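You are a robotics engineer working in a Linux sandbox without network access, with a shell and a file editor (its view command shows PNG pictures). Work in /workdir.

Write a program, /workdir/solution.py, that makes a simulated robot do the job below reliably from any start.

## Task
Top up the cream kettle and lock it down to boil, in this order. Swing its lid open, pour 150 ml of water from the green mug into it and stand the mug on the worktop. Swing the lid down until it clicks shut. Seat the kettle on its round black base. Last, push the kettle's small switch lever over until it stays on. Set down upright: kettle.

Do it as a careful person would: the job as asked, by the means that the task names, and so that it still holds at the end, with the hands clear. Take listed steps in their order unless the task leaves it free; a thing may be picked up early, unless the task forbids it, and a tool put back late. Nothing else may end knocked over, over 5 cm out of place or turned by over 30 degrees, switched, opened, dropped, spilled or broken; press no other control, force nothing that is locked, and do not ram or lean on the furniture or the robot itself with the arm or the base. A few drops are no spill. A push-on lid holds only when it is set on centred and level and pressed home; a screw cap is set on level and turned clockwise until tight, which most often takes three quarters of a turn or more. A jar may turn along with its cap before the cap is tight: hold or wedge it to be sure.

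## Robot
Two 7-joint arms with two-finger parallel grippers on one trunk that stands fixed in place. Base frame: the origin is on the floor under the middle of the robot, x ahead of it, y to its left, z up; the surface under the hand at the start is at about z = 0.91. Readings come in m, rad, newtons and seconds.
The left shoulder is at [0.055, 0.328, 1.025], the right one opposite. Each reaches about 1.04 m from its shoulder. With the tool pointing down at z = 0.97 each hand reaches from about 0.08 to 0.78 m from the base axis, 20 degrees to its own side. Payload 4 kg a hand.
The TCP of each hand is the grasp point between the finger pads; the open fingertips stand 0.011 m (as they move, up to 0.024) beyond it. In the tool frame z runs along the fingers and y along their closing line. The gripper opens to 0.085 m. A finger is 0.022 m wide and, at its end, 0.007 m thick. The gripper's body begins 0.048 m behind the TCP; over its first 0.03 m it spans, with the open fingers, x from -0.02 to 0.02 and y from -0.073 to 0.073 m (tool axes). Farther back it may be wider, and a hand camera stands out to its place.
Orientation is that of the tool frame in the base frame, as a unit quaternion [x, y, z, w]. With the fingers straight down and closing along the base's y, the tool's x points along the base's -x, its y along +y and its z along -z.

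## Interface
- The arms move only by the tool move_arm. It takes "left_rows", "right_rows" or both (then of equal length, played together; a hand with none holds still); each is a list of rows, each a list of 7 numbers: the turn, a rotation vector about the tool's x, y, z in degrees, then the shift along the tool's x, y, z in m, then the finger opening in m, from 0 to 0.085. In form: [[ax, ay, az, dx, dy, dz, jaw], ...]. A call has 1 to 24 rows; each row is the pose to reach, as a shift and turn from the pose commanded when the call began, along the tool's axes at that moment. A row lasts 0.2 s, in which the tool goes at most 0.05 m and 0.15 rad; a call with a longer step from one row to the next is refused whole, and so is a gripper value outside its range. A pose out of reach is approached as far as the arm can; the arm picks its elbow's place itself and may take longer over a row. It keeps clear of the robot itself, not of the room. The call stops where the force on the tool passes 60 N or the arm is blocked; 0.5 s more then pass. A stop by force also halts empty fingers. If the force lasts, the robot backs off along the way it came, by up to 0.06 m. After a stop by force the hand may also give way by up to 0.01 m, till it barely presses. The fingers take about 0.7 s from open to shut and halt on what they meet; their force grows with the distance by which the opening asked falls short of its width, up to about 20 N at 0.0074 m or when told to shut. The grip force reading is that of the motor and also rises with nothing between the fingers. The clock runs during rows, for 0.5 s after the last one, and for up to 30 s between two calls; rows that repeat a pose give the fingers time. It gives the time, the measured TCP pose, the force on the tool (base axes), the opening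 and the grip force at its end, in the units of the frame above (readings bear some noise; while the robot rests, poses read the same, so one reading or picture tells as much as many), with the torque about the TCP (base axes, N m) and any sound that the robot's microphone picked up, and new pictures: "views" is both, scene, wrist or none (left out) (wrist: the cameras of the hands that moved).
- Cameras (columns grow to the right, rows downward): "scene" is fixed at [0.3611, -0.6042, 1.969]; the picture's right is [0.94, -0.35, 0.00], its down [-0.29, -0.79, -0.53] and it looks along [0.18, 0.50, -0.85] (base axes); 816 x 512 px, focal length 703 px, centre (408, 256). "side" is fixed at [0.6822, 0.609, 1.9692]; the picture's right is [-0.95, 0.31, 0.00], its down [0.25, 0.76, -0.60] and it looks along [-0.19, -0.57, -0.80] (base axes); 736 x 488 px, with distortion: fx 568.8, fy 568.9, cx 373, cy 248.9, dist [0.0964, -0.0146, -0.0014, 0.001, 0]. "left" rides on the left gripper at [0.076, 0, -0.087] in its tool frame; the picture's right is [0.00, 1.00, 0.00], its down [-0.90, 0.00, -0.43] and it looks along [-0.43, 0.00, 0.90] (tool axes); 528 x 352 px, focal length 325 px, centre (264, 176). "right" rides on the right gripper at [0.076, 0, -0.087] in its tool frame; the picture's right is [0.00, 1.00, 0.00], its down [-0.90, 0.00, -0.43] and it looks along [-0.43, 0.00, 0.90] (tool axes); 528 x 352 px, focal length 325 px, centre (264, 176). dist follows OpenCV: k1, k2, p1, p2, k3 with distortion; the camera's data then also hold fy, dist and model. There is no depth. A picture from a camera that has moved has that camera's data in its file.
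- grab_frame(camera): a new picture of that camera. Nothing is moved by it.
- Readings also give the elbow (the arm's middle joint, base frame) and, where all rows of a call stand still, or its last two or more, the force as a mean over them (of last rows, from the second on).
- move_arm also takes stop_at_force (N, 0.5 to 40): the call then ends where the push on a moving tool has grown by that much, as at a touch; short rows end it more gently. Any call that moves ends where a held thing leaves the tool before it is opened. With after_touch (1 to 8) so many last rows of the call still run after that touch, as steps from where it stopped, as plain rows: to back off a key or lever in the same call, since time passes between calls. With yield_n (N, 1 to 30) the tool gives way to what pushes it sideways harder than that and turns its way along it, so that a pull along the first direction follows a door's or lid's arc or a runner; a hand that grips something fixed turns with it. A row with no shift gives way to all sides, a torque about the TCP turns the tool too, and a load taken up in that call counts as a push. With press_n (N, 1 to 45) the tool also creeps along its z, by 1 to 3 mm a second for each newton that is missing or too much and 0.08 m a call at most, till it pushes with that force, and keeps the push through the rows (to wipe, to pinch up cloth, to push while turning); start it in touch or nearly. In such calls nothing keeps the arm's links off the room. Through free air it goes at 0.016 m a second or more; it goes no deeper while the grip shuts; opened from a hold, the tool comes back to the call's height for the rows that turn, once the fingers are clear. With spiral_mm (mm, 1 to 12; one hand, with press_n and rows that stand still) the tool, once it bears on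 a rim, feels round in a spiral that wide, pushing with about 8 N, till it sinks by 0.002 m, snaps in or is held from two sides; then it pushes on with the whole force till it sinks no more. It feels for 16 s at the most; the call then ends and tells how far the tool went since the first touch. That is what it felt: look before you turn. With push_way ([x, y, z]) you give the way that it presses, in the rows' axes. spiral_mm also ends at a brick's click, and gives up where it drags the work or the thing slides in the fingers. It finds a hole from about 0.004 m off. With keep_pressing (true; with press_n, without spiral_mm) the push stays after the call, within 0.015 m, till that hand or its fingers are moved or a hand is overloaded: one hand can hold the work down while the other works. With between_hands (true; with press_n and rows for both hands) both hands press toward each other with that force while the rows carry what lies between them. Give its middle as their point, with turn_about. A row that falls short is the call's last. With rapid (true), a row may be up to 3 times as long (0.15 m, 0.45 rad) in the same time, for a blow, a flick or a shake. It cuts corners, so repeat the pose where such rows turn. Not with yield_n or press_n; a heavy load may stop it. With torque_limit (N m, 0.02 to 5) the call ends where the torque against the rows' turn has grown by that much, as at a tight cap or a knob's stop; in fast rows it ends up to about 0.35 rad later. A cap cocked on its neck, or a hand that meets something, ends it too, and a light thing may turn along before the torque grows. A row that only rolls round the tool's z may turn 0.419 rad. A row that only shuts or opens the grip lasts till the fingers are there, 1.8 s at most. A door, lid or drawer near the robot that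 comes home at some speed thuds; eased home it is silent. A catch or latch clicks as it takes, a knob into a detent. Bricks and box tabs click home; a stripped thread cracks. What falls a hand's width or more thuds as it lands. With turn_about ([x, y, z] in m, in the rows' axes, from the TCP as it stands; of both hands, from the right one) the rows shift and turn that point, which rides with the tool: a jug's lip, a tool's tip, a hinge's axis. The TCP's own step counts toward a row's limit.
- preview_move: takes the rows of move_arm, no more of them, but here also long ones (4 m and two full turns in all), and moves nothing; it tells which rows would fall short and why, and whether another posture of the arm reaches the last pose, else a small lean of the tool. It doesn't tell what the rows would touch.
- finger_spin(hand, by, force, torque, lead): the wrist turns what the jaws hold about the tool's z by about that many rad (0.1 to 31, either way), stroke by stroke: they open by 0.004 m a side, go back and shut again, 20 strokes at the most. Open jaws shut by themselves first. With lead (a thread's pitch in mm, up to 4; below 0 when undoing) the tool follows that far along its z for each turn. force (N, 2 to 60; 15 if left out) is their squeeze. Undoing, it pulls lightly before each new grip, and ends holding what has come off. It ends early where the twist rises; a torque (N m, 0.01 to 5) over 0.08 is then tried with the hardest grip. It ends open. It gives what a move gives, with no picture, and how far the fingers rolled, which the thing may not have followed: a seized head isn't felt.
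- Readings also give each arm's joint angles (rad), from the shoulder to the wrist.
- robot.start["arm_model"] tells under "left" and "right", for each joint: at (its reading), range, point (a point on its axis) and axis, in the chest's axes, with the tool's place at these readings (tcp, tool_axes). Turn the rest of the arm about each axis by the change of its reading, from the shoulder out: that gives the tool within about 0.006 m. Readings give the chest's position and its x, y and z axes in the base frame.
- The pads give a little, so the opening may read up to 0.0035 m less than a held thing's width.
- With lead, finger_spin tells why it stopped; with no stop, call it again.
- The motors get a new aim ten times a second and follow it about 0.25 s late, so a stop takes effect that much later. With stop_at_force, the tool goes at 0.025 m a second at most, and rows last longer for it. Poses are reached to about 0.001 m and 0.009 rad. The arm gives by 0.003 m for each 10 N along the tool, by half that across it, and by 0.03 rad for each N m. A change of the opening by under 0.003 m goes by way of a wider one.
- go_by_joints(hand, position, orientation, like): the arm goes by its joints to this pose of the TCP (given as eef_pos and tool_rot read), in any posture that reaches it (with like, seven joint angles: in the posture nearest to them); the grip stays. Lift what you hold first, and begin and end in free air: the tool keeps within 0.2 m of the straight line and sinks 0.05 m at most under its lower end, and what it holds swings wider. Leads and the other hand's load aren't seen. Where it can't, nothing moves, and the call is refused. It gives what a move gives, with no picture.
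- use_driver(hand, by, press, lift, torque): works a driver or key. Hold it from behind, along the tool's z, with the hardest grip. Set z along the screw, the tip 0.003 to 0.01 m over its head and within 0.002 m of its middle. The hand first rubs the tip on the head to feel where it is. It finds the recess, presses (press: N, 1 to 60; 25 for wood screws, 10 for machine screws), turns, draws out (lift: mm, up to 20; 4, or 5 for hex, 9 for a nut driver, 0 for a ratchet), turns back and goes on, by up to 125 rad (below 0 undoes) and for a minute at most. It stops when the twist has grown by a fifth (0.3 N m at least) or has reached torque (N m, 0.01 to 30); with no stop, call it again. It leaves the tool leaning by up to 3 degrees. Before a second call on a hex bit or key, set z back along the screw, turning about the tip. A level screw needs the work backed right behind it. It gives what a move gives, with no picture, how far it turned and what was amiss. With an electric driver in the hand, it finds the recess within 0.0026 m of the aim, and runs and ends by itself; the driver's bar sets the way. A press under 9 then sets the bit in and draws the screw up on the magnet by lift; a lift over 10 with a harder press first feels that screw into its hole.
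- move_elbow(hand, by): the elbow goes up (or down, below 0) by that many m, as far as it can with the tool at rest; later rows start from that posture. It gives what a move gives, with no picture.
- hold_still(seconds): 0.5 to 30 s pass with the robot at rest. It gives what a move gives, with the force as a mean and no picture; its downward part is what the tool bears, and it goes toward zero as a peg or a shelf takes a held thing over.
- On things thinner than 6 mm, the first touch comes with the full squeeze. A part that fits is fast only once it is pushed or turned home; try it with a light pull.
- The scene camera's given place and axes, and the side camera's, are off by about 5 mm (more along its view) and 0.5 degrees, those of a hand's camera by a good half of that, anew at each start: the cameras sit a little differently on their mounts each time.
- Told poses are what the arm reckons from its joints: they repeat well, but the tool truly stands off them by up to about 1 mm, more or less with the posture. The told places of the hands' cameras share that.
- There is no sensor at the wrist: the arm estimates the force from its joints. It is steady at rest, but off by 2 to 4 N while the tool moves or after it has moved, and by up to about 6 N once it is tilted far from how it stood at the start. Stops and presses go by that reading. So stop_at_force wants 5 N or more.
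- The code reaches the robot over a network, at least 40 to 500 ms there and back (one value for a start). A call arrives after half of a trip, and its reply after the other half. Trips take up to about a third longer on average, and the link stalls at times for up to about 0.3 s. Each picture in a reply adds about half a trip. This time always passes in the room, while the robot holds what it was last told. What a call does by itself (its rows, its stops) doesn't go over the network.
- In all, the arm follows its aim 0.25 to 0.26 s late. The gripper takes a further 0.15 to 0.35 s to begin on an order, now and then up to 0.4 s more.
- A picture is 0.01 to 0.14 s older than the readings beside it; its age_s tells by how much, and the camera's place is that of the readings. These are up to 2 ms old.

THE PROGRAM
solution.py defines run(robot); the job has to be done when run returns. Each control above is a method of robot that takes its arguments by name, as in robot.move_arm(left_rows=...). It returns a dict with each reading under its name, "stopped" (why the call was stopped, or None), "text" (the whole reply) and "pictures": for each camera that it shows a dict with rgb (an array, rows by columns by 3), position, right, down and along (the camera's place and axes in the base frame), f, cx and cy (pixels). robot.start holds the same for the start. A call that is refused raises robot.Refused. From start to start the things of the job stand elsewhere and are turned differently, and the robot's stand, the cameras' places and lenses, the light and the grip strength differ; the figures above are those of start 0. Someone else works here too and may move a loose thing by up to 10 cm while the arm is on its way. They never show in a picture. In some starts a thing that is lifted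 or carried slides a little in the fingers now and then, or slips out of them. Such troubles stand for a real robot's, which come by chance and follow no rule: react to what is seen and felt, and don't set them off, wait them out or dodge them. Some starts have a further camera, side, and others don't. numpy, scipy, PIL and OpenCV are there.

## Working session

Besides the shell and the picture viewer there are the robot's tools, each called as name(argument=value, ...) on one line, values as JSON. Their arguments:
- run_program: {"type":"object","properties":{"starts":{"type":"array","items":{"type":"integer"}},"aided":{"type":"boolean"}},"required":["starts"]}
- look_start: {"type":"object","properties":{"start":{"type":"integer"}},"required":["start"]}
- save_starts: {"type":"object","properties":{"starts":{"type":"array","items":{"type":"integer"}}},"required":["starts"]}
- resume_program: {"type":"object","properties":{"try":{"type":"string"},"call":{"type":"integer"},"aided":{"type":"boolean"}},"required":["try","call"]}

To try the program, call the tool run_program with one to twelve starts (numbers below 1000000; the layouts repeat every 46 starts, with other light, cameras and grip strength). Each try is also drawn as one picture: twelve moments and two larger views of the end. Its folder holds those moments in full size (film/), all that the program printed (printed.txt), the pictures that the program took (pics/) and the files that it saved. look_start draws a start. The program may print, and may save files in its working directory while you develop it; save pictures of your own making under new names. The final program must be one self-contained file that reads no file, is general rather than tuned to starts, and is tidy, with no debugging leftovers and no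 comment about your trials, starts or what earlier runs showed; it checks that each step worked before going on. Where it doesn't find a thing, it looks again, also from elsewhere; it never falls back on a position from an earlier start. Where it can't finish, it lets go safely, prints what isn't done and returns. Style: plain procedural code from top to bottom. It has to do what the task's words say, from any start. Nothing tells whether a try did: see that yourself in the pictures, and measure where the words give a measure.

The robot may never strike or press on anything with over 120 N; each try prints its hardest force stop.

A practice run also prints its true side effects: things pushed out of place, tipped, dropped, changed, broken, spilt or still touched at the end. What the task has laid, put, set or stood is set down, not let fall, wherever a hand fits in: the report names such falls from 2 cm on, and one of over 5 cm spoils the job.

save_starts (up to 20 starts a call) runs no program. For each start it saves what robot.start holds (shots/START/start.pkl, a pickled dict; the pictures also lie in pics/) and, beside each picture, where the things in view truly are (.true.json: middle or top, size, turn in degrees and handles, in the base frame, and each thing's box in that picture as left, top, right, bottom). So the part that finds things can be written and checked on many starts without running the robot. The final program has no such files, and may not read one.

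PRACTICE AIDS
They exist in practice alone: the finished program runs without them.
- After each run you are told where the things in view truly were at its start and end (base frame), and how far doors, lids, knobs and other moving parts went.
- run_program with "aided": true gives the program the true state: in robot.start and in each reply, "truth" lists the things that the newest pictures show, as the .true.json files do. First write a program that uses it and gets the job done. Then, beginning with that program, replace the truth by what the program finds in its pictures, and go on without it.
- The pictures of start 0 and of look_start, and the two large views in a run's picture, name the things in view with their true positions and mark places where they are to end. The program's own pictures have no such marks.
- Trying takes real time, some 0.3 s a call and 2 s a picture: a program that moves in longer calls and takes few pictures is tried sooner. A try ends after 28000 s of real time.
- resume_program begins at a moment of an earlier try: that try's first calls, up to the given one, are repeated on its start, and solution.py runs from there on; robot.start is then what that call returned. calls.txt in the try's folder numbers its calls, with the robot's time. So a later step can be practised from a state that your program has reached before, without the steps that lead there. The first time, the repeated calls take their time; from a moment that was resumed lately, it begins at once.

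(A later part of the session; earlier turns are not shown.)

```bash
cd /workdir; cat dev/dbg.py dev/mock.py dev/t_plan.py dev/t_arr.py dev/t_slide.py dev/lg.sh
```

```text
# ---- development only
import builtins as _b, time as _time, pickle as _pickle, sys as _sys
_log=open('log.txt','w')
np.set_printoptions(suppress=True,precision=4,linewidth=200)
def dbg(*a): _b.print(*a,file=_log,flush=True)
TRUTH={}
def _things(r):
    for t in r.get('truth',None) or []:
        TRUTH[t['name']+(' top' if 'top' in t else '')]=t
class Spy:
    def __init__(s,robot):
        s.r=robot; s.start=dict(robot.start); s.t0=_time.time()
        if 'arm_model' not in s.start: dbg('no arm model'); s.start['arm_model']=_pickle.load(open('/workdir/shots/0/start.pkl','rb'))['arm_model']
        s.Refused=robot.Refused; s.n=0; s.hs=HANDS; _things(robot.start); s.last=robot.start
    def __getattr__(s,name):
        def call(**k):
            who=[]; f=_sys._getframe(1)
            while f and f.f_code.co_name!='run': who.append(f.f_code.co_name); f=f.f_back
            who=[w for w in who if w not in('play','glide','travel','go_to','<listcomp>','<genexpr>')][:2]
            try: r=getattr(s.r,name)(**k)
            except s.Refused as e: dbg('  REFUSED',name,who,e); raise
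            s.n+=1; _things(r)
            if 't' in r:
                s.last=r
                hs=[k['hand']] if 'hand' in k else [h for h in HANDS if h+'_rows' in k] or s.hs
                s.hs=hs
                extra=[l for l in r['text'].split('\n') if not l.startswith(('left_','right_','chest','t:','left joints','right joints','stops so','hardest'))]
                for h in hs:
                    dbg(f"  #{s.n} {r['t']} ({_time.time()-s.t0:.0f}) {name[:2]} {'<'.join(who)} {h[0]}",r[h+'_eef_pos'],'F',r.get(h+'_mean force',r[h+'_ft_force']),'T',r[h+'_wrist_torque'],'w',r[h+'_gripper_width'],r[h+'_finger_force'],*(['dq',np.abs(np.array(k['like'])-r[h+'_joint angles']).max().round(2)] if 'like' in k else []),'q',np.round(r[h+'_joint angles'],2).tolist(),*extra)
            return r
        return call
KP=np.array([[0.0315,0,0.098],[0.1251,0,0.113],[0.0616,0,0.199],[0.0359,-0.0625,0.022],[-0.0128,0,0.222]])
def true_kettle():
    T=TRUTH; M=KP.copy(); M[4]=apply(turn_about(HINGE,LEFT*np.radians(T['kettle lid']['now'])),M[4])
    P=np.array([T['kettle']['centre'],T['kettle']['handles'][0],T['kettle lid']['pivot'],T['kettle switch']['pivot'] if 'kettle switch' in T else [0,0,0],T['kettle lid']['handles'][0]])
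    if abs(np.linalg.norm(P[3]-P[0])-np.linalg.norm(M[3]-M[0]))>0.0015 or abs(np.linalg.norm(P[3]-P[1])-np.linalg.norm(M[3]-M[1]))>0.0015: P=P[[0,1,2,4]];M=M[[0,1,2,4]]
    R=Rotation.align_vectors(P-P.mean(0),M-M.mean(0))[0]
    if T['kettle']['tilt']==0: R=Rotation.from_euler('z',R.as_euler('ZYX')[0])
    return make_pose(P.mean(0)-R.apply(M.mean(0)),R.as_rotvec())
def show(pose): return f"{place(pose).round(4)} ypr {Rotation.from_matrix(pose[:3,:3]).as_euler('ZYX',degrees=True).round(1)}"
def true_things():
    T=TRUTH; m=T['mug']; y=np.radians(m['yaw']); c=np.array(m['centre'])-0.019*heading(y)
    C=np.array(T['microwave power dial']['centre'])-[0.36,0.527,0]+[0.228,0.3785,0]
    mill=T['pepper mill']['centre'] if 'pepper mill' in T else C+[0.52,-0.388,0]
    return dict(kettle=true_kettle(),mug=standing(c[0],c[1],y),base=standing(*T['kettle base top']['top'][:2]),kitchen=standing(C[0],C[1]),mill=standing(*mill[:2]))
import sys,pickle,json,os,importlib.util,numpy as np
from scipy.spatial.transform import Rotation
sys.path.insert(0,'/workdir/dev')
def load_solution(path='/workdir/solution.py'):
    os.makedirs('/tmp/mock',exist_ok=True); os.chdir('/tmp/mock')
    sp=importlib.util.spec_from_file_location('sol',path); m=importlib.util.module_from_spec(sp); sp.loader.exec_module(m); return m
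def start_of(s):
    d=pickle.load(open(f'/workdir/shots/{s}/start.pkl','rb')); d['truth']=[]
    for c in['left','right','side','scene']: d['truth']+=json.load(open(f'/workdir/shots/{s}/pics/000_{c}.true.json'))['things']
    return d
class Mock:
    class Refused(Exception): pass
    def __init__(s,S,start):
        s.S=S; s.start=start_of(start); s.arm={h:S.read_arm(s.start,h) for h in S.HANDS}
        s.q={h:np.array(s.start[h+'_joint angles']) for h in S.HANDS}; s.w={h:0.085 for h in S.HANDS}; s.t=0
    def reply(s,text=''):
        r=dict(stopped=None,text=text,t=round(s.t,1),pictures={})
        for h in s.S.HANDS:
            T=s.S.forward(s.arm[h],s.q[h])[0][0]
            r.update({h+'_eef_pos':T[:3,3].round(4).tolist(),h+'_tool_rot':Rotation.from_matrix(T[:3,:3]).as_quat().tolist(),h+'_joint angles':s.q[h].tolist(),h+'_gripper_width':s.w[h],h+'_ft_force':[0,0,0],h+'_wrist_torque':[0,0,0],h+'_finger_force':0})
        return r
    def move_arm(s,**k):
        text=''
        for h in s.S.HANDS:
            if h+'_rows' in k:
                T0=s.S.forward(s.arm[h],s.q[h])[0][0]
                for row in k[h+'_rows']:
                    q,miss=s.S.follow(s.arm[h],s.q[h][None],T0@s.S.make_pose(row[3:6],np.radians(row[:3])),4); s.q[h]=q[0]; s.w[h]=row[6]; s.t+=0.2
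                    if miss[0]>0.003 or (np.abs(q[0])>3.05).any(): text='out of reach'
        return s.reply(text)
    def go_by_joints(s,hand,like,**k): s.q[hand]=np.array(like); s.t+=3; return s.reply()
    def hold_still(s,**k): return s.reply()
    def grab_frame(s,camera): return dict(stopped=None,text='',pictures={camera:s.start['pictures'][camera]})
if __name__=='__main__':
    S=load_solution()
    for st in sys.argv[1:]:
        try: S.TRUTH.clear(); S.run(Mock(S,int(st))); print(st,'ok',end='; ')
        except AssertionError as e: print(st,'no',e,end='; ')
def resumed(S,run,call):
    import re
    m=Mock(S,int(run.split('start')[1].split('_')[0])%46)
    for l in open(f'/workdir/runs/{run}/log.txt'):
        g=re.match(r' +#(\d+) .*? ([lr]) \[.* w ([\d.]+) .* q (\[[^]]*\])',l)
        if g and int(g[1])<=call: h={'l':'left','r':'right'}[g[2]]; m.q[h]=np.array(eval(g[4])); m.w[h]=float(g[3])
    m.start.update({k:v for k,v in m.reply().items() if k!='pictures'}); return m
def why(S,arm,q,path,solids,balls):
    """follow a path from q; report the worst clearance, miss and joint slack"""
    q=q[None].copy(); worst=(1,); miss=0; slack=(9,)
    for n,T in enumerate([path[0]]+S.in_steps(path,0.05,0.25)):
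        q,m=S.follow(arm,q,T,3); miss=max(miss,m[0]); t,p,a=S.forward(arm,q)
        lc,lr=S.link_balls(p,a); C=np.vstack([S.apply(t[0],balls[:,:3]),lc[0]]); R=np.r_[balls[:,3],lr+0.015]
        for i,so in enumerate(solids):
            d=S.distance_to(so,C)-R; j=d.argmin(); worst=min(worst,(round(float(d[j]),3),'step',n,'solid',i,so[0],S.place(so[1]).round(2).tolist(),balls[j].round(3).tolist() if j<len(balls) else 'link%d'%(j-len(balls))))
        sl=np.minimum(q[0]-arm.low,arm.high-q[0]); slack=min(slack,(round(float(sl.min()),2),'j%d'%(sl.argmin()+1),n))
    return worst,'miss',round(float(miss),3),slack
import sys,time; sys.path.insert(0,'/workdir/dev')
from mock import *
S=load_solution()
def bot_of(s):
    S.TRUTH.clear(); bot=S.wake(S.Spy(Mock(S,s))); bot.things=S.true_things(); bot.joints=dict(bot.rest); return bot
if __name__=='__main__':
  for s in map(int,sys.argv[1:]):
    bot=bot_of(s); T=bot.things; out=[]
    def tm(name,f):
        t=time.time(); r=f(); out.append(f"{name} {getattr(r,'hand','-')[0]} {getattr(r,'cost',0):.1f} ({time.time()-t:.1f})"); return r
    tm('lid',lambda:S.best_plan(bot,S.plan_lid,0,S.LID_OPEN)); p=tm('pour',lambda:S.best_plan(bot,S.plan_pour))
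    lv=tm('lev',lambda:S.lever_costs(bot)); tm('carry',lambda:S.best_plan(bot,S.plan_carry,lv))
    print(s,'K',S.place(T['kettle'])[:2].round(2),round(np.degrees(S.yaw_of(T['kettle']))),'M',S.place(T['mug'])[:2].round(2),round(np.degrees(S.yaw_of(T['mug']))),'B',S.place(T['base'])[:2].round(2),*out,''.join(str(min(9,int(c))) if np.isfinite(c) else '.' for c in lv.values()),flush=True)
from t_plan import *
ps=lambda T:f"({S.place(T)[0]:.2f},{S.place(T)[1]:.2f},{np.degrees(S.yaw_of(T)):.0f})"
ch=lambda p: f"{p.hand[0]}{p.cost:.1f}" if np.isfinite(p.cost) else 'XXXX'
def trial(bot,tag):
    T=bot.things; t=time.time(); out=[f"{tag} K{ps(T['kettle'])} M{ps(T['mug'])}"]
    for i in range(5):
        f=S.first_good(S.filling_places(bot,T['mug'],20),6)
        if f.cost>7.5:
            m=S.first_good(S.mug_shifts(bot),8)
            if m.cost<f.cost: out.append(f'MUG{ch(m)}>{f.cost:.1f}'+ps(m.goal)); T['mug']=m.goal; continue
        if not np.isfinite(f.cost): out.append('NOPLACE'); break
        if f.kettle is T['kettle']: break
        p=S.first_good(S.slides_toward(bot,f.kettle),2.6)
        if not np.isfinite(p.cost): out.append('NOSLIDE'); break
        T['kettle']=p.path[-2]@np.linalg.inv(p.grip); out.append('s'+ch(p)+ps(T['kettle']))
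    p=S.first_good(S.pours(bot),4.3); out.append(f'f{f.cost:.1f} pour '+ch(p))
    if np.isfinite(p.cost):
        out.append(f'p{np.degrees(p.pitch):.0f}'+('' if p.goal is T['mug'] else ' to'+ps(p.goal))); T['mug']=p.goal
    c=S.best_plan(bot,S.plan_carry,S.lever_costs(bot)); out.append('carry '+ch(c)+' '+str(getattr(c,'height','')))
    print(*out,f'{time.time()-t:.0f}s',flush=True)
if __name__=='__main__':
    for s in map(int,sys.argv[1:]): trial(bot_of(s),s)
from t_plan import *
ch=lambda p: (p.hand[0]+str(min(9,int(p.cost)))) if np.isfinite(p.cost) else '..'
bot=bot_of(1); T=bot.things; del T['mug'],T['base']; G=S.standing(0.55,-0.12,np.radians(265)); T['kitchen']=S.standing(0.40,0.33)
print('         ',*[f'{y:4d}' for y in range(0,360,20)]); t=time.time(); n=0
for x in(0.4,0.5,0.6,0.7,0.76,0.82):
    for y in[(-0.37,-0.22),(-0.1,-0.02)][int(sys.argv[1])]:
        row=[]
        for yaw in range(0,360,20):
            K=S.standing(x,y,np.radians(yaw)); row.append(ch(S.best_plan(bot,S.plan_slide,K,kettle=K))+ch(S.best_plan(bot,S.plan_slide,G,kettle=K))); n+=2
        print(f'{x:.2f} {y:.2f}',*row,flush=True)
print((time.time()-t)/n)
#!/bin/bash
# lg.sh [run dir]: compact log
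d=${1:-$(ls -d /workdir/runs/* | tail -1)}
sed -e 's/ q \[[^]]*\]//' $d/log.txt | tr -s ' ' | sed -z 's/\n K / K /g' | cut -c1-${2:-230}
```

```bash
cd /workdir; cat dev/e6.py; cat dev/cam.py dev/mont.py dev/level.py; ls shots/0 shots/0/pics; cat shots/0/pics/*scene.true.json
```

```text
def G_(*a,**k): assert glide(*a,**k),'glide'
def looking(target,course,pitch,dist):
    T=tool_pose([0,0,0],course,pitch-np.radians(25.5)); d=T[:3,:3]@CAMERA_ALONG
    T[:3,3]=target-dist*d-T[:3,:3]@CAMERA_AT; return T
def run(robot):
    bot=wake(Spy(robot)); robot=bot.robot
    K=standing(0.533+0.0315*0.857,-0.244+0.0315*0.515,np.radians(-149)); bot.things=dict(kettle=K,kitchen=standing(0.278,0.3285,0,-0.008)); bot.lid=LID_OPEN
    h='left'; bot.jaw[h]=0; grip=mug_grip(np.radians(-30),np.radians(20))
    opts=[(d,np.radians(-30+s)) for d in degrees_range(224,240,2) for s in(-55,-60)]
    paths=[[bot.tool[h]]+[pouring_pose(K,d,l,t)@grip for t in np.radians([0,25,45,60,76])] for d,l in opts]
    so=surroundings(bot,h)
    c,_,ql=rate_paths(bot,h,paths,so,hand_balls(0.078),start=bot.joints[h])
    lidroom=np.array([palm_room(p[1:],kettle_solids(K,LID_OPEN)[3:],mug_balls(grip)).min() for p in paths]); c[lidroom<0.005]=np.inf
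    i=c.argmin(); d,l=opts[i]; print(c[i].round(2),np.degrees([d,l]).round(),lidroom[i].round(3)); assert c[i]<9,'pour'
    PP=lambda a: pouring_pose(K,d,l,np.radians(a))@grip
    G_(bot,h,[PP(0)],speed=0.06,spin=0.3,views='wrist')
    play(bot,h,[PP(a) for a in np.linspace(0,36,10)[1:]])
    play(bot,h,[PP(a) for a in [*np.linspace(36,54,6)[1:],*np.linspace(54,76,13)[1:],76,76,76,68,60,52,44]])
    play(bot,h,[PP(a) for a in [39,31,24,17,11,6,2,0]]); note(bot,robot.hold_still(seconds=1.0)); robot.grab_frame(camera=h); robot.grab_frame(camera='scene'); robot.grab_frame(camera='side')
import numpy as np, json, cv2
from PIL import Image
def load(f):
    c=json.load(open(f.replace('.png','.json')))
    for k in('position','right','down','along'): c[k]=np.array(c[k])
    c['rgb']=np.array(Image.open(f).convert('RGB')); return c
def project(c,P):
    d=np.asarray(P,float)-c['position']; z=d@c['along']; x=d@c['right']/z; y=d@c['down']/z
    if c.get('dist') is not None:
        k1,k2,p1,p2,k3=c['dist']; r=x*x+y*y; s=1+k1*r+k2*r*r+k3*r**3
        x,y=x*s+2*p1*x*y+p2*(r+2*x*x),y*s+p1*(r+2*y*y)+2*p2*x*y
    return np.stack([c['cx']+c['f']*x,c['cy']+c.get('fy',c['f'])*y],-1)
def ray(c,u,v):
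    x,y=(u-c['cx'])/c['f'],(v-c['cy'])/c.get('fy',c['f'])
    if c.get('dist') is not None:
        x,y=cv2.undistortPoints(np.array([[[x,y]]],float),np.eye(3),np.array(c['dist'],float)).ravel()
    return c['along']+x*c['right']+y*c['down']
def onplane(c,u,v,p0,n):
    d=ray(c,u,v); n=np.array(n,float); return c['position']+d*((np.array(p0)-c['position'])@n)/(d@n)
def rectify(c,o,ex,ey,xr,yr,res=3000,grid=0.01):
    xs=np.arange(xr[0],xr[1],1/res); ys=np.arange(yr[1],yr[0],-1/res)
    P=np.array(o)+xs[None,:,None]*np.array(ex)+ys[:,None,None]*np.array(ey)
    uv=project(c,P).astype(np.float32)-0.5
    im=cv2.remap(c['rgb'],uv[...,0],uv[...,1],cv2.INTER_CUBIC)
    im=(255*(im/255.)**0.7).astype(np.uint8)
    ov=im.copy()
    for g in np.arange(np.ceil(xr[0]/grid),xr[1]/grid):
        u=int(round((g*grid-xr[0])*res)); cv2.line(ov,(u,0),(u,len(ys)),(0,255,255) if g%5 else (255,0,0),1)
    for g in np.arange(np.ceil(yr[0]/grid),yr[1]/grid):
        v=int(round((yr[1]-g*grid)*res)); cv2.line(ov,(0,v),(len(xs),v),(0,255,255) if g%5 else (255,0,0),1)
    im=cv2.addWeighted(im,0.72,ov,0.28,0)
    for g in np.arange(np.ceil(xr[0]/grid),xr[1]/grid):
        if g%5==0: cv2.putText(im,f'{g*grid*1000:.0f}',(int((g*grid-xr[0])*res)+2,12),0,0.4,(255,255,0))
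    for g in np.arange(np.ceil(yr[0]/grid),yr[1]/grid):
        if g%5==0: cv2.putText(im,f'{g*grid*1000:.0f}',(0,int((yr[1]-g*grid)*res)-2),0,0.4,(255,255,0))
    return im
import sys
from PIL import Image, ImageDraw
def mont(files,out,cols=3,scale=1.0):
    ims=[Image.open(f).convert('RGB') if isinstance(f,str) else Image.fromarray(f) for f in files]
    ims=[i.resize((int(i.width*scale),int(i.height*scale)),Image.LANCZOS) for i in ims]
    w=max(i.width for i in ims);h=max(i.height for i in ims)
    M=Image.new('RGB',(w*cols,h*((len(ims)+cols-1)//cols)))
    for k,i in enumerate(ims):
        if isinstance(files[k],str): ImageDraw.Draw(i).text((3,3),files[k].split('/')[-1],fill=(255,255,0))
        M.paste(i,(w*(k%cols),h*(k//cols)))
    M.save(out)
if __name__=='__main__':
    mont(sys.argv[4:],sys.argv[1],int(sys.argv[2]),float(sys.argv[3]))
import sys; sys.path.insert(0,'/workdir/dev')
import numpy as np, cv2
from cam import *
from scipy import ndimage
from scipy.optimize import least_squares
from scipy.spatial.transform import Rotation
def samp(im,uv): return ndimage.map_coordinates(im,[uv[...,1]-0.5,uv[...,0]-0.5],order=1,mode='constant',cval=np.nan)
A=np.radians(np.arange(0,360,4))
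def ring(p,r,z):
    R=Rotation.from_rotvec([p[3],p[4],0]); return p[:3]+R.apply(np.c_[r*np.cos(A),r*np.sin(A),z+0*A])
def torus_edge(c,p,side,R0=0.037,t=0.002):
    P=ring(p,R0,-t); T=np.roll(P,-1,0)-np.roll(P,1,0); n=np.cross(T,P-c['position']); n/=np.linalg.norm(n,axis=1)[:,None]
    return P-side*t*n
def normals(uv):
    t=np.roll(uv,-1,0)-np.roll(uv,1,0); n=np.c_[t[:,1],-t[:,0]]; n/=np.linalg.norm(n,axis=1)[:,None]
    return n*np.sign(((uv-uv.mean(0))*n).sum())
def find(im,uv,n,w,sign):
    s=np.arange(-w,w+.01,0.25); v=samp(im,uv[:,None]+s[None,:,None]*n[:,None]); g=sign*np.gradient(v,axis=1)
    ok=np.isfinite(g).all(1); i=np.nan_to_num(g).argmax(1); return uv+s[i][:,None]*n,ok
def fit(c,top=None,verbose=False,rin=0.035):
    rgb=cv2.GaussianBlur(c['rgb'].astype(np.float32),(0,0),0.8); L=np.log(rgb[...,0]+10)
    if top is None: top=c['position']+0.095*(c['along']+0.2*c['down'])
    p=np.r_[top,0,0]
    for w in(25,15,8,4,3,2):
        if w>4:
            uv=project(c,ring(p,0.037,0)); n=normals(uv); s=np.arange(-w,w+.01,0.5); v=samp(L,uv[:,None]+s[None,:,None]*n[:,None])
            g=np.minimum(v-samp(L,uv[:,None]+(s-8)[None,:,None]*n[:,None]),v-samp(L,uv[:,None]+(s+8)[None,:,None]*n[:,None])); ok=np.isfinite(g).all(1); q=uv+s[np.nan_to_num(g).argmax(1)][:,None]*n
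            f=lambda x: np.r_[((project(c,ring(x,0.037,0))-q)*n).sum(1)[ok],x[3:]*30]
        else:
            data=[]
            for side in(-1,1):
                uv=project(c,torus_edge(c,p,side) if side<0 else ring(p,0.0382,-0.0004)); n=normals(uv); q,ok=find(L,uv,n,w,-side); data.append((side,q,n,ok))
            f=lambda x: np.concatenate([((project(c,torus_edge(c,x,side) if side<0 else ring(x,0.0382,-0.0004))-q)*n).sum(1)[ok] for side,q,n,ok in data])
        r=least_squares(f,p,loss='cauchy',f_scale=max(0.5,w/5),x_scale=[1e-3]*3+[.03]*2); p=r.x
    ax=Rotation.from_rotvec([p[3],p[4],0]).apply([0,0,1])
    def water(r,z):
        P=ring(p,r,z); return P-np.outer((P[:,2]-P[:,2].mean())/ax[2],ax)
    def vis(P):
        d=P-c['position']; X=c['position']+d*(((p[:3]-c['position'])@ax)/(d@ax))[:,None]; return np.linalg.norm(X-p[:3],axis=1)<0.032
    zs=np.arange(-0.088,-0.01,0.0002); sc=[]
    for z in zs:
        a,b=water(rin,z+0.0006),water(rin,z-0.0006); v=vis(b); d=(samp(L,project(c,a))-samp(L,project(c,b)))[v]; sc.append(np.nanmean(np.clip(d,-.2,.2)) if v.sum()>8 else 0)
    z=zs[np.nanargmax(sc)]; x=np.array([rin,z])
    for w in(4,3,2):
        uv=project(c,water(*x)); n=normals(uv); q,ok=find(L,uv,n,w,1); ok&=vis(water(*x))
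        r2=least_squares(lambda x:((project(c,water(*x))-q)*n).sum(1)[ok],x,loss='cauchy',f_scale=0.5,x_scale=1e-3); x=r2.x
    im=cv2.resize(c['rgb'],None,fx=2,fy=2,interpolation=cv2.INTER_CUBIC)
    for P,col in((torus_edge(c,p,-1),(255,0,0)),(torus_edge(c,p,1),(255,0,255)),(water(rin,z),(0,0,255)),(ring(p,rin,-0.089),(255,255,0))):
        for u in project(c,P)*2: cv2.circle(im,(int(u[0]),int(u[1])),1,col,-1)
    return p,z,x,np.median(abs(r.fun)),np.median(abs(r2.fun)),im
if __name__=='__main__':
    np.set_printoptions(suppress=True,precision=4); z0=None
    for f in sys.argv[1:]:
        c=load(f); p,z,x,e,e2,im=fit(c); z0=z if z0 is None else z0
        print(f[-12:],p[:3],np.degrees(p[3:]).round(1),'level',round(0.095+z,4),'free r,z',x+[0,0.095],'res',round(e,2),round(e2,2),'poured',round((z0-z)*np.pi*0.035**2*1e6,1))
        Image.fromarray(im).save('/workdir/view/lv_'+f.split('/')[-1])
shots/0:
pics
start.pkl

shots/0/pics:
000_left.json
000_left.png
000_left.true.json
000_right.json
000_right.png
000_right.true.json
000_scene.json
000_scene.png
000_scene.true.json
000_side.json
000_side.png
000_side.true.json
{"time_s": 0.0, "things": [{"name": "kettle lid", "centre": [0.598, -0.155, 1.109], "handles": [[0.614, -0.152, 1.132]], "moves": "turns", "axis": [0.13, -0.99, 0.0], "pivot": [0.54, -0.162, 1.109], "now": -0.0, "shut_open": [0.0, 82.0], "box": [415, 239, 501, 312]}, {"name": "mug", "centre": [0.36, 0.125, 0.957], "size": [0.116, 0.078, 0.095], "yaw": -122.0, "tilt": 0, "foot_top_z": [0.91, 1.005], "handles": [[0.332, 0.079, 0.965]], "box": [240, 187, 293, 258]}, {"name": "kettle", "centre": [0.57, -0.158, 1.008], "size": [0.219, 0.156, 0.196], "yaw": -172.0, "tilt": 0, "foot_top_z": [0.91, 1.106], "handles": [[0.477, -0.171, 1.023]], "box": [376, 243, 510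, 379]}, {"name": "left kitchen unit worktop", "top": [0.538, 0.003, 0.91], "size": [0.747, 0.596], "yaw": -90.0}, {"name": "kettle base", "top": [0.575, 0.239, 0.927], "size": [0.02, 0.02], "yaw": 69.0}, {"name": "kettle switch", "centre": [0.533, -0.066, 0.932], "handles": [[0.53, -0.062, 0.936]], "moves": "turns", "axis": [-0.79, -0.61, 0.0], "pivot": [0.557, -0.097, 0.932], "now": -0.0, "shut_open": [0.0, 14.0], "box": [385, 288, 407, 304]}, {"name": "microwave power dial", "centre": [0.36, 0.527, 1.044], "handles": [[0.36, 0.527, 1.044]], "moves": "turns", "axis": [1.0, 0.0, 0.0], "pivot": [0.374, 0.527, 1.044], "now": 180.0, "shut_open": [0.0, 180.0], "box": [193, 36, 210, 52]}, {"name": "microwave timer dial", "centre": [0.36, 0.527, 0.947], "handles": [[0.36, 0.527, 0.947]], "moves": "turns", "axis": [1.0, 0.0, 0.0], "pivot": [0.374, 0.527, 0.947], "now": 0.0, "shut_open": [0.0, 300.0], "box": [205, 69, 221, 89]}, {"name": "kettle base", "centre": [0.575, 0.239, 0.921], "size": [0.179, 0.179, 0.023], "yaw": -111.0, "tilt": 0, "foot_top_z": [0.91, 0.933], "box": [315, 122, 410, 203]}, {"name": "microwave door", "centre": [0.388, 0.756, 0.991], "handles": [[0.336, 0.611, 0.991]], "moves": "turns", "axis": [0.0, 0.0, -1.0], "pivot": [0.374, 0.928, 0.985], "now": 0.0, "shut_open": [0.0, 100.0], "box": [186, 30, 210, 71]}]}
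```

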